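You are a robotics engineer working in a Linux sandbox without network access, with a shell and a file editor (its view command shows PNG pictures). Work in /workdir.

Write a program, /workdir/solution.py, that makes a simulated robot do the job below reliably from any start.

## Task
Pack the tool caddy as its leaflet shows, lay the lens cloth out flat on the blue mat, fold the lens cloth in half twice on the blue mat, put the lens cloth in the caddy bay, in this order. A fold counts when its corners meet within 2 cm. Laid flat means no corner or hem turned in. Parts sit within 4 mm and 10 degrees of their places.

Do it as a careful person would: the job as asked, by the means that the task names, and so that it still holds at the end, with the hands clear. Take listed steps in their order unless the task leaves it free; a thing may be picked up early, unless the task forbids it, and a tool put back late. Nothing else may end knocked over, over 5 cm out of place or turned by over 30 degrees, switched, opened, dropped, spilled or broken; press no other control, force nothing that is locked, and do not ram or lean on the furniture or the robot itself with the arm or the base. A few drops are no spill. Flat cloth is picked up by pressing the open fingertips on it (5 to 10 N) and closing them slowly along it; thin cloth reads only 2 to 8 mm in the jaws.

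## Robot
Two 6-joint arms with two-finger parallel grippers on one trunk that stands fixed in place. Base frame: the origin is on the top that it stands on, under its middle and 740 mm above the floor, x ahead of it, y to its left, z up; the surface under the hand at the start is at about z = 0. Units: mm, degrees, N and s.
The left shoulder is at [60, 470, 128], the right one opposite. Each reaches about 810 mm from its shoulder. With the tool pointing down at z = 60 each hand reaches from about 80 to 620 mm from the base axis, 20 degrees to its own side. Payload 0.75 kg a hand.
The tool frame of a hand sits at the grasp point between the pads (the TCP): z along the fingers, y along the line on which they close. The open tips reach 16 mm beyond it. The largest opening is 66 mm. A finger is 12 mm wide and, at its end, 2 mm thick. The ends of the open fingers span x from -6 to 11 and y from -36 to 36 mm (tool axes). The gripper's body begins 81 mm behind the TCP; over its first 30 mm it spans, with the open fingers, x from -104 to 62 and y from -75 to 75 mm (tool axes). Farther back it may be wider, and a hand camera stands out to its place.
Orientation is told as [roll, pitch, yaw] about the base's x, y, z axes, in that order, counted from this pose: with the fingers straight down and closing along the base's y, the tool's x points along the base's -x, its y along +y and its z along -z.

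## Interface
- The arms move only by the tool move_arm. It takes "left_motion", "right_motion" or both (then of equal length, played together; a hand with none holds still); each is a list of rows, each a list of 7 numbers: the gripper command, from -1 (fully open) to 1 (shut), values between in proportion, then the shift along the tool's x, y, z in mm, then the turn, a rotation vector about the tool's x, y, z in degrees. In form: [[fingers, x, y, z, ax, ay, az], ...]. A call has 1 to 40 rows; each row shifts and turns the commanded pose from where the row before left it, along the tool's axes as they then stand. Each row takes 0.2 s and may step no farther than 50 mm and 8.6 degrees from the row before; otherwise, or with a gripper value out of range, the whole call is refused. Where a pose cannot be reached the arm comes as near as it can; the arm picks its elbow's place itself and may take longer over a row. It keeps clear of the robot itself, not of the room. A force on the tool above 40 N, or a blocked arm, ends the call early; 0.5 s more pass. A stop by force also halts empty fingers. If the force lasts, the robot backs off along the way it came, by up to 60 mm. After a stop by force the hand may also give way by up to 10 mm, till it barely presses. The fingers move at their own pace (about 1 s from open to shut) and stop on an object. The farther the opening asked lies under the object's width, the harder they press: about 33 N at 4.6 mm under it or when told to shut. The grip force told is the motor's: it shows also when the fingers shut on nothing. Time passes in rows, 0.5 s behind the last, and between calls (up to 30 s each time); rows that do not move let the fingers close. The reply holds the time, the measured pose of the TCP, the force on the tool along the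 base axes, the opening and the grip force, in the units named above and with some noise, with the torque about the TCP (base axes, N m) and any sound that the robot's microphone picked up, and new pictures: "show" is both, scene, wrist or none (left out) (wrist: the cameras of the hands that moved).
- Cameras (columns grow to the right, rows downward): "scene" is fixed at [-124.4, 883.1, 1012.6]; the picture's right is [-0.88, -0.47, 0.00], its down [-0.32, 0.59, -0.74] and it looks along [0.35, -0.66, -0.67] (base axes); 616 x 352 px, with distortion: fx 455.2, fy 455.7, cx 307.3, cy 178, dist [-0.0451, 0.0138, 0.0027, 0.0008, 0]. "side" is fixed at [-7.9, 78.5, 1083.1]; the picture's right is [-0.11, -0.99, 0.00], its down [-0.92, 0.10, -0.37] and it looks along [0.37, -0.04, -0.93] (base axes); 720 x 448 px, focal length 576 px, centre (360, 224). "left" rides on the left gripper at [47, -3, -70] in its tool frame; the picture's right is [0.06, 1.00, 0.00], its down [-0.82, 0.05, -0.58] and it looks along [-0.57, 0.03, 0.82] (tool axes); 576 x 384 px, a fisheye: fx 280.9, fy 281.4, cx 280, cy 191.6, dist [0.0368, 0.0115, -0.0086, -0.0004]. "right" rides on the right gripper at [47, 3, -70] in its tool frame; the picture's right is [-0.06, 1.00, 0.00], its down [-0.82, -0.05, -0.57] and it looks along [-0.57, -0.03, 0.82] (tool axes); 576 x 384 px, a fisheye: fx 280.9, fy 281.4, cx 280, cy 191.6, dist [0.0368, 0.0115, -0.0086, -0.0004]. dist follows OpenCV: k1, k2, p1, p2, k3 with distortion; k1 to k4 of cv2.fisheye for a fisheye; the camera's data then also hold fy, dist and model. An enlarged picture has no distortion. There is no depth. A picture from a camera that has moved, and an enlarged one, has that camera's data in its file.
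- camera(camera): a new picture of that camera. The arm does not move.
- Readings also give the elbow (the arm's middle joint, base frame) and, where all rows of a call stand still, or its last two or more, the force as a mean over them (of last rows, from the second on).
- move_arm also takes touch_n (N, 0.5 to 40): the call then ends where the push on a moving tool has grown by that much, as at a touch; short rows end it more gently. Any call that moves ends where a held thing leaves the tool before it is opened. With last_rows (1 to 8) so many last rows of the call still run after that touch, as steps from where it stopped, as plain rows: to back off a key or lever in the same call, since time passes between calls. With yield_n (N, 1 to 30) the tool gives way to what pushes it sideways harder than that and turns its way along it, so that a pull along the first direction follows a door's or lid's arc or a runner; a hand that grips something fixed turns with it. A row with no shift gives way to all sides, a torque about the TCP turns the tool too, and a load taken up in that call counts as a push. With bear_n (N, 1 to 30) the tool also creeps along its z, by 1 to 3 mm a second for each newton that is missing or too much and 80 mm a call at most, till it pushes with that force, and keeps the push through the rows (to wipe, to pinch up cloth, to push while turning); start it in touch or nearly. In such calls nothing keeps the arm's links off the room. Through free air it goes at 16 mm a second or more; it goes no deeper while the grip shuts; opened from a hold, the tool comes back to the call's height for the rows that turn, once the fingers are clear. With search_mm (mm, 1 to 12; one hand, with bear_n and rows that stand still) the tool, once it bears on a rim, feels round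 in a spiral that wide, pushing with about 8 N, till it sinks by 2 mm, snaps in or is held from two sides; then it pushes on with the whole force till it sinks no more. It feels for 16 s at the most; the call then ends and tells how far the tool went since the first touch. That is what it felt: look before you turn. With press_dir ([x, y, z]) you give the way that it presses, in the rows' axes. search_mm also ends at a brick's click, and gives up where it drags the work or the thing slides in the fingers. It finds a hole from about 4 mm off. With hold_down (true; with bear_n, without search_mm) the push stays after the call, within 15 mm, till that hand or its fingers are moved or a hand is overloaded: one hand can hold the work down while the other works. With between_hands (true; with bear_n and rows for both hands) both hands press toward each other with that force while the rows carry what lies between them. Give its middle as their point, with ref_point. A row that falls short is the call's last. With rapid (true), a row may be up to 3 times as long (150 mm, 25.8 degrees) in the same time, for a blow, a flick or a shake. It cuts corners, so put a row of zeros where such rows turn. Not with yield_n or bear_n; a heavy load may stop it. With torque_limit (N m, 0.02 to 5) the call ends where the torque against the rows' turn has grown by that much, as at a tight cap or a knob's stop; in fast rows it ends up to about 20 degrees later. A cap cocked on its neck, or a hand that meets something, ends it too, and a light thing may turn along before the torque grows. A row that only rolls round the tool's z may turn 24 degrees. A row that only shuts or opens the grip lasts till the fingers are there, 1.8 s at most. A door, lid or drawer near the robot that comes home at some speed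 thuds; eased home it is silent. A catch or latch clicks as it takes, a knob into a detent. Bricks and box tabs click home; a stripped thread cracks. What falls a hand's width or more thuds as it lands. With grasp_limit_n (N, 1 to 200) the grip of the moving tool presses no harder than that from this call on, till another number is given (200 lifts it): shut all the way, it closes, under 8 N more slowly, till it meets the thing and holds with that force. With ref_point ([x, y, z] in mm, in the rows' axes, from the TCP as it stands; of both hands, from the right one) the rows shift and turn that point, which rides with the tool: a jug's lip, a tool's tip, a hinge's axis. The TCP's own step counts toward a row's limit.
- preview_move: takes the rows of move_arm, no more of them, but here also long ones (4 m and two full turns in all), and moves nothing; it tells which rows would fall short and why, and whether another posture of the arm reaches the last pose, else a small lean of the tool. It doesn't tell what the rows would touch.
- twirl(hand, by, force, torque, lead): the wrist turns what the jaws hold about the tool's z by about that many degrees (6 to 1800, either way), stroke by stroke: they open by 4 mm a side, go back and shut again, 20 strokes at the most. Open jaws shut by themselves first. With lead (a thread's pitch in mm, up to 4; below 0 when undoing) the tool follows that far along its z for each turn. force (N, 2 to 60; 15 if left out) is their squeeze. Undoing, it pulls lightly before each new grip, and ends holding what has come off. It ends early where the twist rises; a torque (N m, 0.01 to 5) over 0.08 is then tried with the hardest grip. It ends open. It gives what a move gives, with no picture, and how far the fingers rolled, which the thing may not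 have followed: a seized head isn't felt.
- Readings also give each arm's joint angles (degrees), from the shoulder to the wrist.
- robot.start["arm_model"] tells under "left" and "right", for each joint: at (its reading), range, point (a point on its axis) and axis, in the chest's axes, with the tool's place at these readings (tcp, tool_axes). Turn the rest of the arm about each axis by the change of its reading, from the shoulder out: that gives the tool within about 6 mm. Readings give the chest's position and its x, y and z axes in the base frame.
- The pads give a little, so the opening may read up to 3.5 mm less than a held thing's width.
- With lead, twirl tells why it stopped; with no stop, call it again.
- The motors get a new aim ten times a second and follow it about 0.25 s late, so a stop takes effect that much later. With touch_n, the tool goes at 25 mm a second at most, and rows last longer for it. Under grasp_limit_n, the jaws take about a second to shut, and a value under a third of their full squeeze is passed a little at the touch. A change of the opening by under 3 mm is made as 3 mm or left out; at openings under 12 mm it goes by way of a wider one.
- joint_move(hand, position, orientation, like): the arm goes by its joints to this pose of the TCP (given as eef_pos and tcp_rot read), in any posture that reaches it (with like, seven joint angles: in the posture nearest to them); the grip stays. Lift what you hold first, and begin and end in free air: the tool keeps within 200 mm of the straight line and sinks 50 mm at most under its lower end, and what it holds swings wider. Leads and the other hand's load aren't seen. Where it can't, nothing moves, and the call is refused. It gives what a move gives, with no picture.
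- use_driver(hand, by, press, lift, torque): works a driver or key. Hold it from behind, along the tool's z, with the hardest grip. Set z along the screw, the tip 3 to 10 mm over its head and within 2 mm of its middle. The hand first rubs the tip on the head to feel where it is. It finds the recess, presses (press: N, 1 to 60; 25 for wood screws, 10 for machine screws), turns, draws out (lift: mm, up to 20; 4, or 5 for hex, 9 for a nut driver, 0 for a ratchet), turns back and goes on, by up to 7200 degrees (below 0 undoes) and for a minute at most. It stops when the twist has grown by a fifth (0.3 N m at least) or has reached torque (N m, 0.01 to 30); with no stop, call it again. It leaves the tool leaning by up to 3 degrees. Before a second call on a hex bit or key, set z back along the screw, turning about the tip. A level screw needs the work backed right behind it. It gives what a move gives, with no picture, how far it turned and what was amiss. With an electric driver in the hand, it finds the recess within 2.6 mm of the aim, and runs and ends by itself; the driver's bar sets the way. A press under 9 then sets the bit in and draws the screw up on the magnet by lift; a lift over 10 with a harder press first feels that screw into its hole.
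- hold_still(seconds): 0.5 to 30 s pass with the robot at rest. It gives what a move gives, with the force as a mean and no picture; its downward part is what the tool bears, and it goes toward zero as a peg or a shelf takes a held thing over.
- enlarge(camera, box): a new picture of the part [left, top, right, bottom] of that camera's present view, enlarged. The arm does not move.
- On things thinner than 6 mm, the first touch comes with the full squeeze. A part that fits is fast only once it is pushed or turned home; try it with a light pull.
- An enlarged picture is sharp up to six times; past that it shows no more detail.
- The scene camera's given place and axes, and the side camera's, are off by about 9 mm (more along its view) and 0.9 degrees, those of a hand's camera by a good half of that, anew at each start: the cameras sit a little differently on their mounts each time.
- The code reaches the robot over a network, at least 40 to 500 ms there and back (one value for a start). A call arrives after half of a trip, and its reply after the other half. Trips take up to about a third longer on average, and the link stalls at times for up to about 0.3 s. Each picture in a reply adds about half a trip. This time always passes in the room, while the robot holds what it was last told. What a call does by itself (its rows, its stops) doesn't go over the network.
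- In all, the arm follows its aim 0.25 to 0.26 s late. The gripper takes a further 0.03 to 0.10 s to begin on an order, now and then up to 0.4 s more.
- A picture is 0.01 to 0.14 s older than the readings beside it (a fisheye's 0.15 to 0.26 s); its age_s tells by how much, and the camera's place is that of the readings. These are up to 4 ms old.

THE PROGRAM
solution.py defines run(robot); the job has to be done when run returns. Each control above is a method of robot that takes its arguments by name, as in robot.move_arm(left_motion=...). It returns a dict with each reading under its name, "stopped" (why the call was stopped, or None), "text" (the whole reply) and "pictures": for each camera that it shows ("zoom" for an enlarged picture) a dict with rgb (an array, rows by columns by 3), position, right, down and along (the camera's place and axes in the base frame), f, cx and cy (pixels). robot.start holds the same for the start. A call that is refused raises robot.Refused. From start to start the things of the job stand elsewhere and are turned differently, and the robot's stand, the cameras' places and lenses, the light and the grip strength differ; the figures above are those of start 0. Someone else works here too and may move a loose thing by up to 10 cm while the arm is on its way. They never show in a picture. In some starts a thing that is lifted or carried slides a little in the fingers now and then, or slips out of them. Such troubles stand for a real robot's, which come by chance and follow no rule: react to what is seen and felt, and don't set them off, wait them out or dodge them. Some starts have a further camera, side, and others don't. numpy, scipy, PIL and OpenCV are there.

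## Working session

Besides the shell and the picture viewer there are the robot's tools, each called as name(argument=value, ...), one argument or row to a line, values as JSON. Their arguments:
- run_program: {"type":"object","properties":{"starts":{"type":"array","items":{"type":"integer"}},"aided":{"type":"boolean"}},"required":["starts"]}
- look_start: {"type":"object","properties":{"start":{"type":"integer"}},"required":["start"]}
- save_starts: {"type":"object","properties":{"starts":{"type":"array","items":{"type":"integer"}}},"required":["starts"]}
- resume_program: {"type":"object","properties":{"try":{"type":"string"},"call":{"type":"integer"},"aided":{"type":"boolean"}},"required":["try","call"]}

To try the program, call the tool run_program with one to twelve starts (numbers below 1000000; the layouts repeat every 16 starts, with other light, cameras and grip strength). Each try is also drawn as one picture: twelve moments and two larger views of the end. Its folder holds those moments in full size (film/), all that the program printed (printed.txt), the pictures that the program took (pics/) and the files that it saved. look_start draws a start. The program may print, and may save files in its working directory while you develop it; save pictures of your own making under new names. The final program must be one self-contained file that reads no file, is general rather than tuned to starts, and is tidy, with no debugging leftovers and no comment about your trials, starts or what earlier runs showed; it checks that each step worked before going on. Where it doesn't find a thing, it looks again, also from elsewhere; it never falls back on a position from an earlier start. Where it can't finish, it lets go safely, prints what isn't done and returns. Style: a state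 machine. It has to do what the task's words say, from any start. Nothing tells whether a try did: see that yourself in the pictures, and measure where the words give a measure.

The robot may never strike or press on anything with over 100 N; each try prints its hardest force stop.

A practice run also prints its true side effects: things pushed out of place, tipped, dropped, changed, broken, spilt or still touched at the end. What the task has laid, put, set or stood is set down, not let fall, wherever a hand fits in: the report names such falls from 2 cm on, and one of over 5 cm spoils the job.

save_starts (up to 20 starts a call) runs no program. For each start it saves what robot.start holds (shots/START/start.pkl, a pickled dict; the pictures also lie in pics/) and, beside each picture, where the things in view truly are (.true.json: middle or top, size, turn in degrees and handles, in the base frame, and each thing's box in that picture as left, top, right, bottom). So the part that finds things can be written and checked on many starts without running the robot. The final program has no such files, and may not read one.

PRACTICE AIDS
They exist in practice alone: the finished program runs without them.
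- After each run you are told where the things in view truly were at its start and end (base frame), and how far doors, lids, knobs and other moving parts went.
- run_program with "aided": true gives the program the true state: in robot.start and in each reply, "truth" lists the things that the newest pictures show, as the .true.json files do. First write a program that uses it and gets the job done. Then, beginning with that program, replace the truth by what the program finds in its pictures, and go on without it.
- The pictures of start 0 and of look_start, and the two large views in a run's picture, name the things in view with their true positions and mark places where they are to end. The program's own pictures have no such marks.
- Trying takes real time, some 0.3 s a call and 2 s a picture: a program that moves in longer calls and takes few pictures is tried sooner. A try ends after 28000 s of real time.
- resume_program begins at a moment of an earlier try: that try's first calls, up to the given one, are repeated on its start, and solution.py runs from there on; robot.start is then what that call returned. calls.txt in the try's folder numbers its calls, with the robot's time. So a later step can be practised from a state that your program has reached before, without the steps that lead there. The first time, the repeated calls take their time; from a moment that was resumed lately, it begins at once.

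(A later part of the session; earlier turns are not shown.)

run_program(
  starts=[44,45,46,47,48,49,50,51,52,53,54,55],
  aided=true,
)

```text
start 44: the program ran to its end; ended at 595 s after 150 calls; force stops 0; side effects: none; picture: runs/037_start44/film.png
truly, at the start (base frame, mm): solder pump middle [542.0, -578.0, 11.0], turned 16.0 degrees; tip pack middle [547.0, -420.0, 17.0], turned 83.0 degrees; pocket multimeter middle [87.0, -278.0, 15.0], turned 59.0 degrees; meter battery middle [470.0, -421.0, 24.0], turned -86.0 degrees; meter battery middle [500.0, -354.0, 24.0], turned 104.0 degrees; flux bottle middle [257.0, -342.0, 39.0], turned -131.0 degrees; solder spool middle [408.0, -321.0, 15.0], turned 68.0 degrees; tip cleaner middle [233.0, -406.0, 14.0], turned -5.0 degrees; wire spool middle [524.0, -305.0, 17.0], turned 17.0 degrees; wire spool middle [327.0, -391.0, 17.0], turned -122.0 degrees; lens cloth middle [300.0, -511.0, 12.0], its own corners [[175.0, -471.0, 1.0], [192.0, -582.0, 1.0], [428.0, -531.0, 1.0], [410.0, -454.0, 1.0]], 42% lying open; blue mat top [370.0, 140.0, 2.0], turned -90.0 degrees; caddy bay top [482.0, -140.0, 7.0], turned -90.0 degrees; brown mailer right back ear middle [402.0, 501.0, 2.0], turned to 0.0 degrees (shut 90.0, open 0.0); brown mailer right wall top middle [320.0, 460.0, 2.0], turned to 0.0 degrees (shut 90.0, open 0.0); brown mailer right outer wall middle [320.0, 492.0, 2.0], turned to -0.0 degrees (shut 90.0, open 0.0)
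truly, at the end (base frame, mm): solder pump middle [542.0, -578.0, 11.0], turned 16.0 degrees; tip pack middle [547.0, -420.0, 17.0], turned 83.0 degrees; pocket multimeter middle [87.0, -278.0, 15.0], turned 59.0 degrees; meter battery middle [470.0, -421.0, 24.0], turned -86.0 degrees; meter battery middle [500.0, -354.0, 24.0], turned 104.0 degrees; flux bottle middle [257.0, -342.0, 39.0], turned -131.0 degrees; solder spool middle [408.0, -321.0, 15.0], turned 68.0 degrees; tip cleaner middle [233.0, -406.0, 14.0], turned -5.0 degrees; wire spool middle [524.0, -305.0, 17.0], turned 17.0 degrees; wire spool middle [363.0, -217.0, 29.0], turned -93.0 degrees; lens cloth middle [300.0, -511.0, 12.0], its own corners [[175.0, -471.0, 1.0], [192.0, -582.0, 1.0], [428.0, -531.0, 1.0], [410.0, -454.0, 1.0]], 42% lying open; blue mat top [370.0, 140.0, 2.0], turned -90.0 degrees; caddy bay top [482.0, -140.0, 7.0], turned -90.0 degrees; brown mailer right inner wall middle [320.0, 428.0, 2.0], turned to 0.0 degrees (shut 90.0, open 0.0); brown mailer right wall top middle [320.0, 460.0, 2.0], turned to 0.0 degrees (shut 90.0, open 0.0); brown mailer right outer wall middle [320.0, 492.0, 2.0], turned to -0.0 degrees (shut 90.0, open 0.0)
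truly, parts that move: brown mailer right back ear turns from 90 (shut) to 0 (open) degrees: 0 at the start, 0 to 0 on the way, 0 at the end; brown mailer right wall top turns from 90 (shut) to 0 (open) degrees: 0 at the start, 0 to 0 on the way, 0 at the end; brown mailer right outer wall turns from 90 (shut) to 0 (open) degrees: -0 at the start, -0 to -0 on the way, -0 at the end; brown mailer right inner wall turns from 90 (shut) to 0 (open) degrees: 0 at the start, 0 to 0 on the way, 0 at the end
FAILED a part for the caddy cannot be found
FAILED the cloth's hem is out of reach
{'survey': 9} 595

start 45: the program ran to its end; ended at 639 s after 155 calls; force stops 0; side effects: none; picture: runs/037_start45/film.png
truly, at the start (base frame, mm): solder pump middle [306.0, -391.0, 11.0], turned -167.0 degrees; tip pack middle [590.0, -460.0, 17.0], turned 45.0 degrees; pocket multimeter middle [135.0, -301.0, 15.0], turned -106.0 degrees; meter battery middle [492.0, -474.0, 24.0], turned -98.0 degrees; meter battery middle [478.0, -556.0, 24.0], turned 100.0 degrees; flux bottle middle [468.0, -330.0, 39.0], turned -45.0 degrees; solder spool middle [303.0, -312.0, 15.0], turned -129.0 degrees; tip cleaner middle [470.0, -399.0, 14.0], turned -158.0 degrees; wire spool middle [542.0, -550.0, 17.0], turned 160.0 degrees; wire spool middle [397.0, -315.0, 17.0], turned 171.0 degrees; lens cloth middle [301.0, -526.0, 11.0], its own corners [[181.0, -470.0, 1.0], [186.0, -584.0, 1.0], [426.0, -559.0, 1.0], [417.0, -482.0, 1.0]], 42% lying open; blue mat top [370.0, 140.0, 2.0], turned -90.0 degrees; caddy bay top [482.0, -140.0, 7.0], turned -90.0 degrees; brown mailer right back ear middle [401.0, 502.0, 2.0], turned to 0.0 degrees (shut 90.0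, open 0.0); brown mailer right wall top middle [320.0, 460.0, 2.0], turned to 0.0 degrees (shut 90.0, open 0.0); brown mailer right outer wall middle [320.0, 493.0, 2.0], turned to -0.0 degrees (shut 90.0, open 0.0)
truly, at the end (base frame, mm): solder pump middle [306.0, -391.0, 11.0], turned -167.0 degrees; tip pack middle [590.0, -460.0, 17.0], turned 45.0 degrees; pocket multimeter middle [135.0, -301.0, 15.0], turned -106.0 degrees; meter battery middle [492.0, -474.0, 24.0], turned -98.0 degrees; meter battery middle [478.0, -556.0, 24.0], turned 100.0 degrees; flux bottle middle [468.0, -330.0, 39.0], turned -45.0 degrees; solder spool middle [303.0, -312.0, 15.0], turned -129.0 degrees; tip cleaner middle [470.0, -399.0, 14.0], turned -158.0 degrees; wire spool middle [542.0, -550.0, 17.0], turned 160.0 degrees; wire spool middle [362.0, -218.0, 29.0], turned -179.0 degrees; lens cloth middle [294.0, -510.0, 4.0], its own corners [[180.0, -405.0, 1.0], [181.0, -588.0, 1.0], [420.0, -561.0, 3.0], [413.0, -456.0, 4.0]], 62% lying open; blue mat top [370.0, 140.0, 2.0], turned -90.0 degrees; caddy bay top [482.0, -140.0, 7.0], turned -90.0 degrees; brown mailer right inner wall middle [320.0, 428.0, 2.0], turned to 0.0 degrees (shut 90.0, open 0.0); brown mailer right wall top middle [320.0, 460.0, 2.0], turned to 0.0 degrees (shut 90.0, open 0.0); brown mailer right outer wall middle [320.0, 493.0, 2.0], turned to -0.0 degrees (shut 90.0, open 0.0)
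truly, parts that move: brown mailer right back ear turns from 90 (shut) to 0 (open) degrees: 0 at the start, 0 to 0 on the way, 0 at the end; brown mailer right wall top turns from 90 (shut) to 0 (open) degrees: 0 at the start, 0 to 0 on the way, 0 at the end; brown mailer right outer wall turns from 90 (shut) to 0 (open) degrees: -0 at the start, -0 to -0 on the way, -0 at the end; brown mailer right inner wall turns from 90 (shut) to 0 (open) degrees: 0 at the start, 0 to 0 on the way, 0 at the end
FAILED a part for the caddy cannot be found
FAILED the cloth's hem is out of reach
{'survey': 9, 'fetch': 2} 638

start 46: the program ran to its end; ended at 1120 s after 348 calls; force stops 0; side effects: none; picture: runs/037_start46/film.png
truly, at the start (base frame, mm): solder pump middle [496.0, -362.0, 11.0], turned -86.0 degrees; tip pack middle [363.0, -299.0, 17.0], turned 78.0 degrees; pocket multimeter middle [131.0, -189.0, 15.0], turned -59.0 degrees; meter battery middle [634.0, -433.0, 24.0], turned -83.0 degrees; meter battery middle [579.0, -488.0, 24.0], turned -126.0 degrees; flux bottle middle [416.0, -305.0, 39.0], turned 49.0 degrees; solder spool middle [164.0, -296.0, 15.0], turned -92.0 degrees; tip cleaner middle [393.0, -405.0, 14.0], turned -141.0 degrees; wire spool middle [554.0, -356.0, 17.0], turned -2.0 degrees; wire spool middle [642.0, -568.0, 17.0], turned 12.0 degrees; lens cloth middle [301.0, -527.0, 11.0], its own corners [[187.0, -462.0, 1.0], [182.0, -575.0, 1.0], [423.0, -572.0, 1.0], [420.0, -494.0, 1.0]], 42% lying open; blue mat top [370.0, 140.0, 2.0], turned -90.0 degrees; caddy bay top [482.0, -140.0, 7.0], turned -90.0 degrees; brown mailer right back ear middle [402.0, 501.0, 2.0], turned to 0.0 degrees (shut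 90.0, open 0.0); brown mailer right wall top middle [320.0, 460.0, 2.0], turned to 0.0 degrees (shut 90.0, open 0.0); brown mailer right outer wall middle [320.0, 492.0, 2.0], turned to -0.0 degrees (shut 90.0, open 0.0)
truly, at the end (base frame, mm): solder pump middle [239.0, -118.0, 23.0], turned -90.0 degrees; tip pack middle [239.0, -218.0, 29.0], turned 90.0 degrees; pocket multimeter middle [295.0, -88.0, 27.0], turned -90.0 degrees; meter battery middle [293.0, -182.0, 36.0], turned 90.0 degrees; meter battery middle [294.0, -151.0, 36.0], turned -90.0 degrees; flux bottle middle [295.0, -218.0, 51.0], turned 78.0 degrees; solder spool middle [362.0, -66.0, 27.0], turned -103.0 degrees; tip cleaner middle [362.0, -120.0, 26.0], turned -112.0 degrees; wire spool middle [362.0, -169.0, 29.0], turned 67.0 degrees; wire spool middle [363.0, -216.0, 29.0], turned 78.0 degrees; lens cloth middle [470.0, -77.0, 17.0], its own corners [[544.0, -14.0, 2.0], [443.0, -201.0, 20.0], [524.0, -30.0, 48.0], [548.0, -5.0, 11.0]], 37% lying open; blue mat top [370.0, 140.0, 2.0], turned -90.0 degrees; caddy bay top [482.0, -140.0, 7.0], turned -90.0 degrees; brown mailer right inner wall middle [320.0, 428.0, 2.0], turned to 0.0 degrees (shut 90.0, open 0.0); brown mailer right wall top middle [320.0, 460.0, 2.0], turned to 0.0 degrees (shut 90.0, open 0.0); brown mailer right outer wall middle [320.0, 492.0, 2.0], turned to -0.0 degrees (shut 90.0, open 0.0)
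truly, parts that move: brown mailer right back ear turns from 90 (shut) to 0 (open) degrees: 0 at the start, 0 to 0 on the way, 0 at the end; brown mailer right wall top turns from 90 (shut) to 0 (open) degrees: 0 at the start, 0 to 0 on the way, 0 at the end; brown mailer right outer wall turns from 90 (shut) to 0 (open) degrees: -0 at the start, -0 to -0 on the way, -0 at the end; brown mailer right inner wall turns from 90 (shut) to 0 (open) degrees: 0 at the start, 0 to 0 on the way, 0 at the end
{} 1119

start 47: the program ran to its end; ended at 380 s after 141 calls; force stops 0; side effects: none; picture: runs/037_start47/film.png
truly, at the start (base frame, mm): solder pump middle [483.0, -425.0, 11.0], turned 87.0 degrees; tip pack middle [420.0, -367.0, 17.0], turned -88.0 degrees; pocket multimeter middle [269.0, -393.0, 15.0], turned 170.0 degrees; meter battery middle [558.0, -426.0, 24.0], turned 104.0 degrees; meter battery middle [578.0, -537.0, 24.0], turned 144.0 degrees; flux bottle middle [309.0, -314.0, 39.0], turned 110.0 degrees; solder spool middle [180.0, -410.0, 15.0], turned -86.0 degrees; tip cleaner middle [43.0, -196.0, 14.0], turned -36.0 degrees; wire spool middle [431.0, -304.0, 17.0], turned -90.0 degrees; wire spool middle [355.0, -380.0, 17.0], turned -19.0 degrees; lens cloth middle [325.0, -490.0, 11.0], its own corners [[203.0, -441.0, 1.0], [212.0, -554.0, 1.0], [451.0, -521.0, 1.0], [439.0, -444.0, 1.0]], 42% lying open; blue mat top [370.0, 140.0, 2.0], turned -90.0 degrees; caddy bay top [482.0, -140.0, 7.0], turned -90.0 degrees; brown mailer right back ear middle [402.0, 501.0, 2.0], turned to 0.0 degrees (shut 90.0, open 0.0); brown mailer right wall top middle [320.0, 460.0, 2.0], turned to 0.0 degrees (shut 90.0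, open 0.0); brown mailer right outer wall middle [320.0, 492.0, 2.0], turned to -0.0 degrees (shut 90.0, open 0.0)
truly, at the end (base frame, mm): solder pump middle [483.0, -425.0, 11.0], turned 87.0 degrees; tip pack middle [420.0, -367.0, 17.0], turned -88.0 degrees; pocket multimeter middle [269.0, -393.0, 15.0], turned 170.0 degrees; meter battery middle [558.0, -426.0, 24.0], turned 104.0 degrees; meter battery middle [578.0, -537.0, 24.0], turned 144.0 degrees; flux bottle middle [309.0, -314.0, 39.0], turned 110.0 degrees; solder spool middle [362.0, -61.0, 33.0], turned -55.0 degrees; tip cleaner middle [361.0, -120.0, 26.0], turned -86.0 degrees; wire spool middle [362.0, -167.0, 29.0], turned -80.0 degrees; wire spool middle [361.0, -217.0, 29.0], turned -8.0 degrees; lens cloth middle [325.0, -490.0, 11.0], its own corners [[203.0, -441.0, 1.0], [212.0, -554.0, 1.0], [451.0, -521.0, 1.0], [439.0, -444.0, 1.0]], 42% lying open; blue mat top [370.0, 140.0, 2.0], turned -90.0 degrees; caddy bay top [482.0, -140.0, 7.0], turned -90.0 degrees; brown mailer right inner wall middle [320.0, 428.0, 2.0], turned to 0.0 degrees (shut 90.0, open 0.0); brown mailer right wall top middle [320.0, 460.0, 2.0], turned to 0.0 degrees (shut 90.0, open 0.0); relay box middle [270.0, 345.0, 11.0], turned -90.0 degrees
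truly, parts that move: brown mailer right back ear turns from 90 (shut) to 0 (open) degrees: 0 at the start, 0 to 0 on the way, 0 at the end; brown mailer right wall top turns from 90 (shut) to 0 (open) degrees: 0 at the start, 0 to 0 on the way, 0 at the end; brown mailer right outer wall turns from 90 (shut) to 0 (open) degrees: -0 at the start, -0 to -0 on the way, -0 at the end; brown mailer right inner wall turns from 90 (shut) to 0 (open) degrees: 0 at the start, 0 to 0 on the way, 0 at the end
FAILED the solder spool does not go into its pocket
FAILED the cloth's hem is out of reach
{'solder spool*': 7} 379

start 48: the program ran to its end; ended at 836 s after 294 calls; force stops 1, the hardest at 44 N; side effects: none; picture: runs/037_start48/film.png
truly, at the start (base frame, mm): solder pump middle [511.0, -397.0, 11.0], turned 91.0 degrees; tip pack middle [489.0, -263.0, 17.0], turned 170.0 degrees; pocket multimeter middle [224.0, -276.0, 15.0], turned -86.0 degrees; meter battery middle [436.0, -285.0, 24.0], turned -5.0 degrees; meter battery middle [322.0, -268.0, 24.0], turned 44.0 degrees; flux bottle middle [621.0, -467.0, 39.0], turned 178.0 degrees; solder spool middle [91.0, -232.0, 15.0], turned -4.0 degrees; tip cleaner middle [152.0, -346.0, 14.0], turned 83.0 degrees; wire spool middle [394.0, -521.0, 17.0], turned -64.0 degrees; wire spool middle [548.0, -254.0, 17.0], turned -142.0 degrees; lens cloth middle [325.0, -440.0, 11.0], its own corners [[203.0, -391.0, 1.0], [212.0, -503.0, 1.0], [451.0, -471.0, 1.0], [439.0, -393.0, 1.0]], 42% lying open; blue mat top [370.0, 190.0, 2.0], turned -90.0 degrees; caddy bay top [482.0, -90.0, 7.0], turned -90.0 degrees; diode box middle [380.0, 395.0, 11.0], turned -86.0 degrees;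 brown mailer right inner wall middle [320.0, 478.0, 2.0], turned to 0.0 degrees (shut 90.0, open 0.0); brown mailer right back ear middle [401.0, 552.0, 2.0], turned to 0.0 degrees (shut 90.0, open 0.0)
truly, at the end (base frame, mm): solder pump middle [238.0, -68.0, 23.0], turned -90.0 degrees; tip pack middle [238.0, -167.0, 29.0], turned 90.0 degrees; pocket multimeter middle [294.0, -37.0, 27.0], turned -90.0 degrees; meter battery middle [293.0, -132.0, 36.0], turned 90.0 degrees; meter battery middle [293.0, -101.0, 36.0], turned 90.0 degrees; flux bottle middle [294.0, -169.0, 51.0], turned -132.0 degrees; solder spool middle [361.0, -16.0, 27.0], turned -35.0 degrees; tip cleaner middle [362.0, -69.0, 26.0], turned 73.0 degrees; wire spool middle [361.0, -120.0, 29.0], turned -9.0 degrees; wire spool middle [363.0, -166.0, 29.0], turned -132.0 degrees; lens cloth middle [340.0, 120.0, 5.0], its own corners [[218.0, 173.0, 6.0], [460.0, 176.0, 3.0], [452.0, 188.0, 12.0], [217.0, 172.0, 6.0]], 51% lying open; blue mat top [370.0, 190.0, 2.0], turned -90.0 degrees; caddy bay top [482.0, -90.0, 7.0], turned -90.0 degrees; tool caddy middle [392.0, -90.0, 14.0], turned -90.0 degrees; diode box middle [380.0, 395.0, 11.0], turned -86.0 degrees; relay box middle [270.0, 395.0, 11.0], turned -90.0 degrees
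truly, parts that move: brown mailer right inner wall turns from 90 (shut) to 0 (open) degrees: 0 at the start, 0 to 0 on the way, 0 at the end; brown mailer right back ear turns from 90 (shut) to 0 (open) degrees: 0 at the start, 0 to 0 on the way, 0 at the end
FAILED the folded cloth's far end is out of reach
{'survey': 2, 'solder pump': 2} 835

start 49: the program ran to its end; ended at 1110 s after 360 calls; force stops 0; side effects: none; picture: runs/037_start49/film.png
truly, at the start (base frame, mm): solder pump middle [423.0, -408.0, 11.0], turned -97.0 degrees; tip pack middle [538.0, -457.0, 17.0], turned 162.0 degrees; pocket multimeter middle [241.0, -380.0, 15.0], turned -46.0 degrees; meter battery middle [639.0, -443.0, 24.0], turned -21.0 degrees; meter battery middle [577.0, -504.0, 24.0], turned -34.0 degrees; flux bottle middle [545.0, -391.0, 39.0], turned -72.0 degrees; solder spool middle [342.0, -369.0, 15.0], turned 3.0 degrees; tip cleaner middle [347.0, -437.0, 14.0], turned 28.0 degrees; wire spool middle [484.0, -615.0, 17.0], turned 62.0 degrees; wire spool middle [668.0, -599.0, 17.0], turned -53.0 degrees; lens cloth middle [302.0, -583.0, 9.0], its own corners [[179.0, -535.0, 1.0], [191.0, -646.0, 1.0], [429.0, -610.0, 1.0], [415.0, -529.0, 1.0]], 42% lying open; blue mat top [370.0, 90.0, 2.0], turned -90.0 degrees; caddy bay top [482.0, -190.0, 7.0], turned -90.0 degrees; brown mailer right back ear middle [401.0, 452.0, 2.0], turned to 0.0 degrees (shut 90.0, open 0.0); brown mailer right outer wall middle [320.0, 443.0, 2.0], turned to -0.0 degrees (shut 90.0, open 0.0); brown mailer right lid wing middle [485.0, 462.0, 2.0], turned to 0.0 degrees (shut 90.0, open 0.0)
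truly, at the end (base frame, mm): solder pump middle [238.0, -167.0, 23.0], turned -90.0 degrees; tip pack middle [240.0, -266.0, 29.0], turned -90.0 degrees; pocket multimeter middle [295.0, -137.0, 27.0], turned -90.0 degrees; meter battery middle [295.0, -199.0, 36.0], turned -90.0 degrees; meter battery middle [293.0, -230.0, 36.0], turned 90.0 degrees; flux bottle middle [294.0, -269.0, 51.0], turned -22.0 degrees; solder spool middle [362.0, -116.0, 27.0], turned 34.0 degrees; tip cleaner middle [363.0, -168.0, 26.0], turned 58.0 degrees; wire spool middle [363.0, -218.0, 29.0], turned 133.0 degrees; wire spool middle [363.0, -267.0, 29.0], turned 0.0 degrees; lens cloth middle [469.0, -178.0, 13.0], its own corners [[515.0, -107.0, 11.0], [504.0, -109.0, 20.0], [495.0, -100.0, 16.0], [505.0, -111.0, 11.0]], 26% lying open; blue mat top [370.0, 90.0, 2.0], turned -90.0 degrees; caddy bay top [482.0, -190.0, 7.0], turned -90.0 degrees; brown mailer right outer wall middle [320.0, 443.0, 2.0], turned to -0.0 degrees (shut 90.0, open 0.0); brown mailer right wall top middle [320.0, 410.0, 2.0], turned to 0.0 degrees (shut 90.0, open 0.0); brown mailer right inner wall middle [320.0, 378.0, 2.0], turned to 0.0 degrees (shut 90.0, open 0.0)
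truly, parts that move: brown mailer right back ear turns from 90 (shut) to 0 (open) degrees: 0 at the start, 0 to 0 on the way, 0 at the end; brown mailer right outer wall turns from 90 (shut) to 0 (open) degrees: -0 at the start, -0 to -0 on the way, -0 at the end; brown mailer right lid wing turns from 90 (shut) to 0 (open) degrees: 0 at the start, 0 to 0 on the way, 0 at the end; brown mailer right wall top turns from 90 (shut) to 0 (open) degrees: 0 at the start, 0 to 0 on the way, 0 at the end; brown mailer right inner wall turns from 90 (shut) to 0 (open) degrees: 0 at the start, 0 to 0 on the way, 0 at the end
{'survey': 2, 'tip pack': 2, 'turn over': 2} 1109

start 50: the program ran to its end; ended at 982 s after 334 calls; force stops 1, the hardest at 42 N; side effects: none; picture: runs/037_start50/film.png
truly, at the start (base frame, mm): solder pump middle [673.0, -513.0, 11.0], turned -151.0 degrees; tip pack middle [537.0, -615.0, 17.0], turned -52.0 degrees; pocket multimeter middle [336.0, -388.0, 15.0], turned -175.0 degrees; meter battery middle [278.0, -460.0, 24.0], turned -153.0 degrees; meter battery middle [532.0, -348.0, 24.0], turned -49.0 degrees; flux bottle middle [455.0, -381.0, 39.0], turned 19.0 degrees; solder spool middle [510.0, -482.0, 15.0], turned 141.0 degrees; tip cleaner middle [68.0, -244.0, 14.0], turned 169.0 degrees; wire spool middle [421.0, -461.0, 17.0], turned 30.0 degrees; wire spool middle [499.0, -559.0, 17.0], turned -15.0 degrees; lens cloth middle [309.0, -583.0, 11.0], its own corners [[191.0, -524.0, 1.0], [191.0, -637.0, 1.0], [432.0, -622.0, 1.0], [426.0, -541.0, 1.0]], 42% lying open; blue mat top [370.0, 90.0, 2.0], turned -90.0 degrees; caddy bay top [482.0, -190.0, 7.0], turned -90.0 degrees; brown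 mailer right back ear middle [401.0, 452.0, 2.0], turned to 0.0 degrees (shut 90.0, open 0.0); brown mailer right outer wall middle [320.0, 443.0, 2.0], turned to -0.0 degrees (shut 90.0, open 0.0); brown mailer right lid wing middle [485.0, 462.0, 2.0], turned to 0.0 degrees (shut 90.0, open 0.0)
truly, at the end (base frame, mm): solder pump middle [239.0, -168.0, 23.0], turned -90.0 degrees; tip pack middle [239.0, -266.0, 29.0], turned -90.0 degrees; pocket multimeter middle [294.0, -138.0, 27.0], turned -90.0 degrees; meter battery middle [294.0, -232.0, 36.0], turned -90.0 degrees; meter battery middle [295.0, -200.0, 36.0], turned -90.0 degrees; flux bottle middle [294.0, -269.0, 51.0], turned 49.0 degrees; solder spool middle [362.0, -115.0, 27.0], turned -169.0 degrees; tip cleaner middle [361.0, -170.0, 26.0], turned 119.0 degrees; wire spool middle [362.0, -219.0, 29.0], turned 80.0 degrees; wire spool middle [362.0, -267.0, 29.0], turned 35.0 degrees; lens cloth middle [486.0, -194.0, 12.0], its own corners [[560.0, -133.0, 13.0], [456.0, -237.0, 22.0], [552.0, -160.0, 13.0], [548.0, -136.0, 23.0]], 27% lying open; blue mat top [370.0, 90.0, 2.0], turned -90.0 degrees; caddy bay top [482.0, -190.0, 7.0], turned -90.0 degrees; brown mailer right outer wall middle [320.0, 443.0, 2.0], turned to -0.0 degrees (shut 90.0, open 0.0); brown mailer right wall top middle [320.0, 410.0, 2.0], turned to 0.0 degrees (shut 90.0, open 0.0); brown mailer right inner wall middle [320.0, 378.0, 2.0], turned to 0.0 degrees (shut 90.0, open 0.0)
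truly, parts that move: brown mailer right back ear turns from 90 (shut) to 0 (open) degrees: 0 at the start, 0 to 0 on the way, 0 at the end; brown mailer right outer wall turns from 90 (shut) to 0 (open) degrees: -0 at the start, -0 to -0 on the way, -0 at the end; brown mailer right lid wing turns from 90 (shut) to 0 (open) degrees: 0 at the start, 0 to 0 on the way, 0 at the end; brown mailer right wall top turns from 90 (shut) to 0 (open) degrees: 0 at the start, 0 to 0 on the way, 0 at the end; brown mailer right inner wall turns from 90 (shut) to 0 (open) degrees: 0 at the start, 0 to 0 on the way, 0 at the end; brown mailer right front ear turns from 90 (shut) to 0 (open) degrees: -0 at the start, -0 to -0 on the way, -0 at the end
{} 982

start 51: the program ran to its end; ended at 965 s after 338 calls; force stops 1, the hardest at 41 N; side effects: none; picture: runs/037_start51/film.png
truly, at the start (base frame, mm): solder pump middle [458.0, -351.0, 11.0], turned -91.0 degrees; tip pack middle [427.0, -565.0, 17.0], turned 172.0 degrees; pocket multimeter middle [121.0, -300.0, 15.0], turned -65.0 degrees; meter battery middle [501.0, -456.0, 24.0], turned 43.0 degrees; meter battery middle [531.0, -319.0, 24.0], turned -20.0 degrees; flux bottle middle [398.0, -382.0, 39.0], turned 126.0 degrees; solder spool middle [323.0, -344.0, 15.0], turned 113.0 degrees; tip cleaner middle [507.0, -389.0, 14.0], turned 89.0 degrees; wire spool middle [353.0, -282.0, 17.0], turned -88.0 degrees; wire spool middle [652.0, -392.0, 17.0], turned 71.0 degrees; lens cloth middle [330.0, -523.0, 12.0], its own corners [[204.0, -484.0, 1.0], [224.0, -597.0, 1.0], [458.0, -541.0, 1.0], [439.0, -465.0, 1.0]], 42% lying open; blue mat top [370.0, 140.0, 2.0], turned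 -90.0 degrees; caddy bay top [482.0, -140.0, 7.0], turned -90.0 degrees; brown mailer right back ear middle [402.0, 501.0, 2.0], turned to 0.0 degrees (shut 90.0, open 0.0); brown mailer right wall top middle [320.0, 460.0, 2.0], turned to 0.0 degrees (shut 90.0, open 0.0); brown mailer right outer wall middle [320.0, 492.0, 2.0], turned to -0.0 degrees (shut 90.0, open 0.0)
truly, at the end (base frame, mm): solder pump middle [239.0, -118.0, 23.0], turned -90.0 degrees; tip pack middle [239.0, -216.0, 29.0], turned -90.0 degrees; pocket multimeter middle [294.0, -89.0, 27.0], turned -90.0 degrees; meter battery middle [293.0, -181.0, 36.0], turned 91.0 degrees; meter battery middle [294.0, -150.0, 36.0], turned 90.0 degrees; flux bottle middle [294.0, -219.0, 51.0], turned 157.0 degrees; solder spool middle [362.0, -66.0, 27.0], turned 144.0 degrees; tip cleaner middle [362.0, -118.0, 26.0], turned -141.0 degrees; wire spool middle [362.0, -168.0, 29.0], turned -78.0 degrees; wire spool middle [363.0, -217.0, 29.0], turned 141.0 degrees; lens cloth middle [470.0, -139.0, 11.0], its own corners [[521.0, -68.0, 8.0], [507.0, -86.0, 17.0], [522.0, -81.0, 19.0], [520.0, -67.0, 18.0]], 27% lying open; blue mat top [370.0, 140.0, 2.0], turned -90.0 degrees; caddy bay top [482.0, -140.0, 7.0], turned -90.0 degrees; brown mailer right inner wall middle [320.0, 428.0, 2.0], turned to 0.0 degrees (shut 90.0, open 0.0); brown mailer right wall top middle [320.0, 460.0, 2.0], turned to 0.0 degrees (shut 90.0, open 0.0); brown mailer right outer wall middle [320.0, 492.0, 2.0], turned to -0.0 degrees (shut 90.0, open 0.0)
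truly, parts that move: brown mailer right back ear turns from 90 (shut) to 0 (open) degrees: 0 at the start, 0 to 0 on the way, 0 at the end; brown mailer right wall top turns from 90 (shut) to 0 (open) degrees: 0 at the start, 0 to 0 on the way, 0 at the end; brown mailer right outer wall turns from 90 (shut) to 0 (open) degrees: -0 at the start, -0 to -0 on the way, -0 at the end; brown mailer right inner wall turns from 90 (shut) to 0 (open) degrees: 0 at the start, 0 to 0 on the way, 0 at the end
{'tip pack*': 2} 965

start 52: the program ran to its end; ended at 1109 s after 367 calls; force stops 0; side effects: none; picture: runs/037_start52/film.png
truly, at the start (base frame, mm): solder pump middle [493.0, -336.0, 11.0], turned -108.0 degrees; tip pack middle [681.0, -432.0, 17.0], turned -110.0 degrees; pocket multimeter middle [138.0, -254.0, 15.0], turned 172.0 degrees; meter battery middle [424.0, -335.0, 24.0], turned 77.0 degrees; meter battery middle [664.0, -505.0, 24.0], turned 47.0 degrees; flux bottle middle [621.0, -559.0, 39.0], turned -159.0 degrees; solder spool middle [341.0, -307.0, 15.0], turned -98.0 degrees; tip cleaner middle [235.0, -310.0, 14.0], turned 118.0 degrees; wire spool middle [517.0, -540.0, 17.0], turned -167.0 degrees; wire spool middle [473.0, -474.0, 17.0], turned -99.0 degrees; lens cloth middle [300.0, -533.0, 11.0], its own corners [[177.0, -484.0, 1.0], [188.0, -598.0, 1.0], [426.0, -559.0, 1.0], [413.0, -481.0, 1.0]], 42% lying open; blue mat top [370.0, 140.0, 2.0], turned -90.0 degrees; caddy bay top [482.0, -140.0, 7.0], turned -90.0 degrees; brown mailer right back ear middle [401.0, 502.0, 2.0], turned to 0.0 degrees (shut 90.0, open 0.0); brown mailer right wall top middle [320.0, 460.0, 2.0], turned to 0.0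 degrees (shut 90.0, open 0.0); brown mailer right outer wall middle [320.0, 493.0, 2.0], turned to -0.0 degrees (shut 90.0, open 0.0)
truly, at the end (base frame, mm): solder pump middle [239.0, -118.0, 23.0], turned -90.0 degrees; tip pack middle [240.0, -216.0, 29.0], turned -90.0 degrees; pocket multimeter middle [293.0, -89.0, 27.0], turned -90.0 degrees; meter battery middle [293.0, -181.0, 36.0], turned 90.0 degrees; meter battery middle [294.0, -151.0, 36.0], turned 90.0 degrees; flux bottle middle [294.0, -219.0, 51.0], turned -109.0 degrees; solder spool middle [362.0, -66.0, 27.0], turned -67.0 degrees; tip cleaner middle [362.0, -120.0, 26.0], turned 135.0 degrees; wire spool middle [362.0, -169.0, 29.0], turned -118.0 degrees; wire spool middle [362.0, -216.0, 29.0], turned -49.0 degrees; lens cloth middle [461.0, -74.0, 19.0], its own corners [[536.0, 1.0, 9.0], [466.0, -224.0, 20.0], [514.0, -19.0, 33.0], [530.0, 2.0, 10.0]], 37% lying open; blue mat top [370.0, 140.0, 2.0], turned -90.0 degrees; caddy bay top [482.0, -140.0, 7.0], turned -90.0 degrees; brown mailer right inner wall middle [320.0, 428.0, 2.0], turned to 0.0 degrees (shut 90.0, open 0.0); brown mailer right wall top middle [320.0, 460.0, 2.0], turned to 0.0 degrees (shut 90.0, open 0.0); relay box middle [270.0, 345.0, 11.0], turned -90.0 degrees
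truly, parts that move: brown mailer right back ear turns from 90 (shut) to 0 (open) degrees: 0 at the start, 0 to 0 on the way, 0 at the end; brown mailer right wall top turns from 90 (shut) to 0 (open) degrees: 0 at the start, 0 to 0 on the way, 0 at the end; brown mailer right outer wall turns from 90 (shut) to 0 (open) degrees: -0 at the start, -0 to -0 on the way, -0 at the end; brown mailer right inner wall turns from 90 (shut) to 0 (open) degrees: 0 at the start, 0 to 0 on the way, 0 at the end
{} 1109

start 53: the program ran to its end; ended at 1019 s after 339 calls; force stops 0; side effects: none; picture: runs/037_start53/film.png
truly, at the start (base frame, mm): solder pump middle [439.0, -313.0, 11.0], turned -93.0 degrees; tip pack middle [446.0, -495.0, 17.0], turned -10.0 degrees; pocket multimeter middle [310.0, -254.0, 15.0], turned -165.0 degrees; meter battery middle [184.0, -344.0, 24.0], turned -108.0 degrees; meter battery middle [538.0, -531.0, 24.0], turned 104.0 degrees; flux bottle middle [673.0, -387.0, 39.0], turned -160.0 degrees; solder spool middle [126.0, -315.0, 15.0], turned 118.0 degrees; tip cleaner middle [507.0, -291.0, 14.0], turned -162.0 degrees; wire spool middle [527.0, -421.0, 17.0], turned -87.0 degrees; wire spool middle [576.0, -388.0, 17.0], turned 83.0 degrees; lens cloth middle [298.0, -471.0, 12.0], its own corners [[179.0, -413.0, 1.0], [181.0, -527.0, 1.0], [422.0, -507.0, 1.0], [414.0, -428.0, 1.0]], 42% lying open; blue mat top [370.0, 190.0, 2.0], turned -90.0 degrees; caddy bay top [482.0, -90.0, 7.0], turned -90.0 degrees; diode box middle [380.0, 395.0, 11.0], turned -86.0 degrees; brown mailer right inner wall middle [320.0, 478.0, 2.0], turned to 0.0 degrees (shut 90.0, open 0.0); brown mailer right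 back ear middle [402.0, 551.0, 2.0], turned to 0.0 degrees (shut 90.0, open 0.0)
truly, at the end (base frame, mm): solder pump middle [238.0, -69.0, 24.0], turned -90.0 degrees; tip pack middle [239.0, -168.0, 29.0], turned 90.0 degrees; pocket multimeter middle [294.0, -39.0, 27.0], turned -90.0 degrees; meter battery middle [294.0, -132.0, 36.0], turned -90.0 degrees; meter battery middle [293.0, -101.0, 36.0], turned -90.0 degrees; flux bottle middle [294.0, -170.0, 51.0], turned -110.0 degrees; solder spool middle [361.0, -15.0, 27.0], turned 108.0 degrees; tip cleaner middle [363.0, -69.0, 26.0], turned -130.0 degrees; wire spool middle [361.0, -119.0, 29.0], turned -37.0 degrees; wire spool middle [363.0, -166.0, 29.0], turned 113.0 degrees; lens cloth middle [460.0, -97.0, 13.0], its own corners [[504.0, -12.0, 11.0], [438.0, -173.0, 12.0], [503.0, -27.0, 21.0], [517.0, -22.0, 15.0]], 29% lying open; blue mat top [370.0, 190.0, 2.0], turned -90.0 degrees; caddy bay top [482.0, -90.0, 7.0], turned -90.0 degrees; relay box middle [270.0, 395.0, 11.0], turned -90.0 degrees; brown mailer right inner wall middle [320.0, 478.0, 2.0], turned to 0.0 degrees (shut 90.0, open 0.0); diode box middle [380.0, 395.0, 11.0], turned -86.0 degrees
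truly, parts that move: brown mailer right inner wall turns from 90 (shut) to 0 (open) degrees: 0 at the start, 0 to 0 on the way, 0 at the end; brown mailer right back ear turns from 90 (shut) to 0 (open) degrees: 0 at the start, 0 to 0 on the way, 0 at the end
{} 1018

start 54: the program ran to its end; ended at 872 s after 293 calls; force stops 0; side effects: none; picture: runs/037_start54/film.png
truly, at the start (base frame, mm): solder pump middle [428.0, -392.0, 11.0], turned 4.0 degrees; tip pack middle [570.0, -544.0, 17.0], turned -81.0 degrees; pocket multimeter middle [75.0, -260.0, 15.0], turned -152.0 degrees; meter battery middle [547.0, -495.0, 24.0], turned -94.0 degrees; meter battery middle [462.0, -331.0, 24.0], turned 77.0 degrees; flux bottle middle [492.0, -504.0, 39.0], turned -119.0 degrees; solder spool middle [250.0, -359.0, 15.0], turned 111.0 degrees; tip cleaner middle [645.0, -440.0, 14.0], turned 8.0 degrees; wire spool middle [361.0, -333.0, 17.0], turned -117.0 degrees; wire spool middle [706.0, -495.0, 17.0], turned 53.0 degrees; lens cloth middle [325.0, -540.0, 11.0], its own corners [[203.0, -491.0, 1.0], [212.0, -603.0, 1.0], [452.0, -571.0, 1.0], [439.0, -493.0, 1.0]], 42% lying open; blue mat top [370.0, 90.0, 2.0], turned -90.0 degrees; caddy bay top [482.0, -190.0, 7.0], turned -90.0 degrees; brown mailer right back ear middle [401.0, 452.0, 2.0], turned to 0.0 degrees (shut 90.0, open 0.0); brown mailer right outer wall middle [320.0, 443.0, 2.0], turned to -0.0 degrees (shut 90.0, open 0.0); brown mailer back wall middle [403.0, 560.0, 2.0], turned to -0.0 degrees (shut 90.0, open 0.0)
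truly, at the end (base frame, mm): solder pump middle [237.0, -168.0, 23.0], turned -91.0 degrees; tip pack middle [237.0, -267.0, 29.0], turned -90.0 degrees; pocket multimeter middle [291.0, -140.0, 27.0], turned -90.0 degrees; meter battery middle [291.0, -200.0, 36.0], turned -90.0 degrees; meter battery middle [292.0, -232.0, 36.0], turned 89.0 degrees; flux bottle middle [293.0, -269.0, 51.0], turned -69.0 degrees; solder spool middle [360.0, -116.0, 27.0], turned 142.0 degrees; tip cleaner middle [361.0, -171.0, 26.0], turned 58.0 degrees; wire spool middle [360.0, -219.0, 29.0], turned -108.0 degrees; wire spool middle [361.0, -267.0, 29.0], turned 84.0 degrees; lens cloth middle [348.0, 87.0, 7.0], its own corners [[468.0, 208.0, 5.0], [228.0, 192.0, 6.0], [259.0, -49.0, 5.0], [449.0, -2.0, 3.0]], 82% lying open; blue mat top [370.0, 90.0, 2.0], turned -90.0 degrees; caddy bay top [480.0, -190.0, 7.0], turned -90.0 degrees; tool caddy middle [390.0, -191.0, 14.0], turned -90.0 degrees; diode box middle [380.0, 295.0, 11.0], turned -86.0 degrees; relay box middle [270.0, 295.0, 11.0], turned -90.0 degrees
truly, parts that move: brown mailer right back ear turns from 90 (shut) to 0 (open) degrees: 0 at the start, 0 to 0 on the way, 0 at the end; brown mailer right outer wall turns from 90 (shut) to 0 (open) degrees: -0 at the start, -0 to -0 on the way, -0 at the end; brown mailer back wall turns from 90 (shut) to 0 (open) degrees: -0 at the start, -0 to -0 on the way, -0 at the end; brown mailer right wall top turns from 90 (shut) to 0 (open) degrees: 0 at the start, 0 to 0 on the way, 0 at the end; brown mailer right inner wall turns from 90 (shut) to 0 (open) degrees: 0 at the start, 0 to 0 on the way, 0 at the end
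FAILED the cloth could not be laid out flat
FAILED the cloth could not be laid out flat
{'survey': 2, 'solder spool': 2, 'solder pump*': 2, 'turn over': 7} 872

start 55: the program ran to its end; ended at 874 s after 283 calls; force stops 0; side effects: none; picture: runs/037_start55/film.png
truly, at the start (base frame, mm): solder pump middle [439.0, -334.0, 11.0], turned 82.0 degrees; tip pack middle [306.0, -396.0, 17.0], turned 36.0 degrees; pocket multimeter middle [261.0, -314.0, 15.0], turned -94.0 degrees; meter battery middle [509.0, -326.0, 24.0], turned 45.0 degrees; meter battery middle [357.0, -298.0, 24.0], turned 82.0 degrees; flux bottle middle [641.0, -431.0, 39.0], turned 127.0 degrees; solder spool middle [94.0, -228.0, 15.0], turned 65.0 degrees; tip cleaner middle [370.0, -390.0, 14.0], turned 106.0 degrees; wire spool middle [550.0, -503.0, 17.0], turned -24.0 degrees; wire spool middle [115.0, -356.0, 17.0], turned 94.0 degrees; lens cloth middle [378.0, -514.0, 11.0], its own corners [[261.0, -452.0, 1.0], [260.0, -566.0, 1.0], [501.0, -552.0, 1.0], [495.0, -473.0, 1.0]], 42% lying open; blue mat top [370.0, 140.0, 2.0], turned -90.0 degrees; caddy bay top [482.0, -140.0, 7.0], turned -90.0 degrees; tool caddy middle [392.0, -140.0, 14.0], turned -90.0 degrees; relay box middle [270.0, 345.0, 11.0], turned -90.0 degrees; diode box middle [380.0, 345.0, 11.0], turned -86.0 degrees
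truly, at the end (base frame, mm): solder pump middle [239.0, -118.0, 24.0], turned -91.0 degrees; tip pack middle [239.0, -217.0, 29.0], turned 90.0 degrees; pocket multimeter middle [294.0, -89.0, 27.0], turned -90.0 degrees; meter battery middle [294.0, -150.0, 36.0], turned 90.0 degrees; meter battery middle [294.0, -181.0, 36.0], turned 90.0 degrees; flux bottle middle [294.0, -218.0, 51.0], turned 177.0 degrees; solder spool middle [362.0, -66.0, 27.0], turned 120.0 degrees; tip cleaner middle [362.0, -119.0, 26.0], turned 136.0 degrees; wire spool middle [362.0, -170.0, 29.0], turned 26.0 degrees; wire spool middle [362.0, -217.0, 29.0], turned 82.0 degrees; lens cloth middle [350.0, 132.0, 6.0], its own corners [[461.0, 238.0, 7.0], [227.0, 238.0, 6.0], [260.0, -4.0, 4.0], [461.0, 34.0, 3.0]], 82% lying open; blue mat top [370.0, 140.0, 2.0], turned -90.0 degrees; caddy bay top [482.0, -140.0, 7.0], turned -90.0 degrees; tool caddy middle [392.0, -140.0, 14.0], turned -90.0 degrees; diode box middle [380.0, 345.0, 11.0], turned -86.0 degrees; relay box middle [270.0, 345.0, 11.0], turned -90.0 degrees
truly, parts that move: brown mailer right inner wall turns from 90 (shut) to 0 (open) degrees: 0 at the start, 0 to 0 on the way, 0 at the end; brown mailer right wall top turns from 90 (shut) to 0 (open) degrees: 0 at the start, 0 to 0 on the way, 0 at the end; brown mailer right outer wall turns from 90 (shut) to 0 (open) degrees: -0 at the start, -0 to -0 on the way, -0 at the end
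FAILED the cloth could not be laid out flat
FAILED the cloth could not be laid out flat
{'survey': 2, 'black spool': 3, 'solder spool': 2, 'turn over': 7} 873
```

```bash
cd /workdir; for s in 44 45; do grep -v why runs/037_start$s/say.txt | grep -E "seen|survey" | head -4| cut -c1-150; done; grep -v why runs/037_start47/say.txt | awk '/solder spool/{p=1} p' | grep -v settle | head -42 | cut -c1-140; grep -n "def survey" -A48 src/g_packing.py
```

```text
[27]     seen False 0.00 0.00 0.00 0.00 0.00 0.00 0.00 0.87 0.00 0.00
[28]     seen False 0.86 0.89 0.93 0.82 0.78 0.92 0.89 0.88 0.94 0.00
[29]     seen False 0.86 0.89 0.93 0.82 0.78 0.92 0.89 0.88 0.94 0.75
[29] survey None  t=110 cpu=3.8
[27]     seen False 0.00 0.00 0.00 0.00 0.00 0.75 0.00 0.92 0.00 0.00
[28]     seen False 0.81 0.00 0.85 0.85 0.79 0.75 0.00 0.92 0.00 0.84
[29]     seen False 0.81 0.82 0.85 0.85 0.79 0.92 0.92 0.92 0.95 0.84
[29] survey None  t=110 cpu=4.2
[74] choose solder spool at [ 185.1 -410.     0.3] yaw 30 lean 6 open 56 t=233 cpu=0.3
[75]     seen True 0.88 0.86 0.96 0.91 0.95 0.92 0.91
[75] approach solder spool at [ 185.5 -409.8    1.2] yaw 30 lean 5 open 56 t=237 cpu=0.4
[77] take solder spool  t=243 cpu=0.1
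[77] feel solder spool  t=243 cpu=0.0
[78]     caddy (77, 0.88, array([-0.3, -0.5, -0.6,  0. , -0. , -0. ])) bias [0.1 0.2 0.3]
[78]     held in_hand [-1.5  0.  21.7] [ 0.12  0.   -0.99] open 38.5 off [ 9.3 15.6 48.1]
[78] carry solder spool  t=249 cpu=0.4
[79]     caddy (86, 0.87, array([ 0. , -0.3,  0.4, -0. ,  0.1,  0.1])) bias [ 0.   0.2 -0.3]
[79]     held in_hand [-1.5  0.  21.7] [ 0.12  0.   -0.99] open 38.5 off [-1.  -3.5 13.4]
[84]     caddy (84, 0.88, array([-0. ,  0.1, -0.2,  0. , -0. , -0. ])) bias [ 0.  -0.1  0.2]
[84]     held in_hand [-1.5  0.  21.7] [ 0.12  0.   -0.99] open 38.5 off [-0.7 -1.3 13.5]
[86] align solder spool off [ 0.1  0.4 15.5] F [-0.8  0.9 -0.9] t=263 cpu=0.2
[87] insert solder spool off [-1.9 -0.4  8.1] F [ 0.34  1.04 10.06] t=265 cpu=0.0
[90]     caddy (76, 0.87, array([ 0.1,  0.1, -0.1,  0. , -0. ,  0. ])) bias [-0.1 -0.1  0.1]
[90]     held in_hand [-1.5  0.  21.7] [ 0.12  0.   -0.99] open 38.5 off [-1.8  0.6  8. ]
[90] sink solder spool off [-1.8  0.6  8. ] F [-0.01  0.56 20.75] t=271 cpu=0.1
[91] withdraw solder spool  t=273 cpu=0.0
[92]     caddy (79, 0.85, array([ 0.1,  0.3, -0.3,  0. , -0. , -0. ])) bias [-0.1 -0.2  0.2]
[92]     held in_hand [-1.5  0.  21.7] [ 0.12  0.   -0.99] open 38.5 off [ 0.4 -2.1 11.5]
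[97]     caddy (83, 0.87, array([-0.1, -0.2, -0.2,  0. , -0. ,  0. ])) bias [0.1 0.1 0.2]
[97]     held in_hand [-1.5  0.  21.7] [ 0.12  0.   -0.99] open 38.5 off [-0.6  0.2 14.9]
[98] align solder spool off [-0.2 -0.3 15.1] F [ 2.6  3.2 -0.5] t=285 cpu=0.2
[99] insert solder spool off [-1.7 -0.5  8. ] F [-1.65 -1.62  8.16] t=287 cpu=0.0
[102]     caddy (72, 0.83, array([ 0.1,  0.1, -0.2,  0. , -0. , -0. ])) bias [-0.1 -0.1  0.1]
[102]     held in_hand [-1.5  0.  21.7] [ 0.12  0.   -0.99] open 38.5 off [-1.8  0.3  7.9]
[102] sink solder spool off [-1.8  0.3  7.9] F [-1.93 -1.   19.31] t=292 cpu=0.1
[103] withdraw solder spool  t=294 cpu=0.0
[104]     caddy (90, 0.94, array([-0.2,  0.7,  1. ,  0. ,  0.1, -0. ])) bias [ 0.1 -0.6 -1. ]
[104]     held in_hand [-1.5  0.  21.7] [ 0.12  0.   -0.99] open 38.5 off [-0.5 -0.4 15.3]
[108] align solder spool off [ 1.1  1.  17.5] F [-3.5 -2.7 -2.3] t=303 cpu=0.1
[109] insert solder spool off [-1.4  0.6  7.5] F [ 0.32  0.99 13.15] t=305 cpu=0.0
[112]     caddy (75, 0.84, array([-0.3, -0. , -0.2,  0. , -0. , -0. ])) bias [0.2 0.  0.1]
[112]     held in_hand [-1.5  0.  21.7] [ 0.12  0.   -0.99] open 38.5 off [-1.9  0.8  8. ]
[112] sink solder spool off [-1.9  0.8  8. ] F [ 0.42  0.01 18.99] t=310 cpu=0.1
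[113] withdraw solder spool  t=313 cpu=0.0
[114]     caddy (79, 0.83, array([ 0.1, -0.1, -0.2,  0. , -0. ,  0. ])) bias [-0.1  0.1  0.2]
[114]     held in_hand [-1.5  0.  21.7] [ 0.12  0.   -0.99] open 38.5 off [-0.9  0.2 13.8]
[115] align solder spool off [-0.4 -0.2 15.4] F [-2.9 -2.  -2.2] t=316 cpu=0.1
[116] insert solder spool off [-1.9  0.8  8. ] F [-0.63  1.69 11.19] t=319 cpu=0.0
[119]     caddy (73, 0.84, array([-0.1, -0. , -0.2,  0. , -0. , -0. ])) bias [0.  0.  0.1]
[119]     held in_hand [-1.5  0.  21.7] [ 0.12  0.   -0.99] open 38.5 off [-1.8  0.7  7.9]
254:    def survey(self):
255-        self.attempt("survey", 8, "a part for the caddy cannot be found")
256-        self.part = None
257-        self.arm.set_opening(WIDEST)
258-        for (x, y), yaw, ahead in self.SURVEY:
259-            self.observe(self.place.view(self.arm, gaze((x, y, 0), 330, yaw, ahead)))
260-            if all(part.score > self.SURE for part in self.loose):
261-                break
262-        return self.choose if all(part.pose is not None for part in self.loose) else self.survey
263-
264-    def choose(self):
265-        if not self.loose:
266-            return self.then
267-        if any(part.pose is None for part in self.loose):
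268-            return self.survey
269-        self.part = self.loose[0]
270-        self.attempt(self.part.pocket, 8, f"the {self.part.pocket} could not be packed")
271-        self.grasp = self.plan()
272-        if self.grasp is None:
273-            raise Failed(f"there is no way to pick up the {self.part.pocket}")
274-        return self.approach
275-
276-    def approach(self):
277-        """Looks at the part from close above."""
278-        tool = self.grasp.tool(self.part.pose)
279-        self.arm.set_opening(max(self.grasp.opening, 50))
280-        self.place.travel(self.arm, self.viewpoint(), look=True)
281-        if not self.observe(self.place.look(self.arm)) or any(part.pose is None for part in self.loose):
282-            return self.choose
283-        self.grasp = self.plan()
284-        if self.grasp is None or np.linalg.norm(step_between(tool, self.grasp.tool(self.part.pose))) > 25:
285-            return self.choose
286-        return self.take
287-
288-    def take(self):
289-        """Brings the fingers down round the part, checks that it is between them, and shuts them."""
290-        place, arm, part, grasp = self.place, self.arm, self.part, self.grasp
291-        tool = grasp.tool(part.pose)
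292-        arm.set_opening(grasp.opening)
293-        over = arm.eased(raised(tool, part.shape.size[2] - part.shape.grip_height + 12))
294-        if not place.move(arm, arm.eased(raised(tool, arm.pose[2, 3] - tool[2, 3])), over, over, tool, pace=12, look=True):
295-            return self.back_off
296-        found = Search(place.look(arm), part.shape).fit(part.pose, ON_TABLE / 4, reaches=(14, 10, 6, 4, 3, 3))
297-        if found.score < 0.5:
298-            return self.back_off
299-        part.pose = found.pose
300-        place.settle(arm, grasp.tool(part.pose), across=1.5, along=1.5, angle=2.0, tries=2)
301-        grasp.in_hand = inverse(arm.pose) @ part.pose
302-        grasp.in_hand[1, 3] = 0
```

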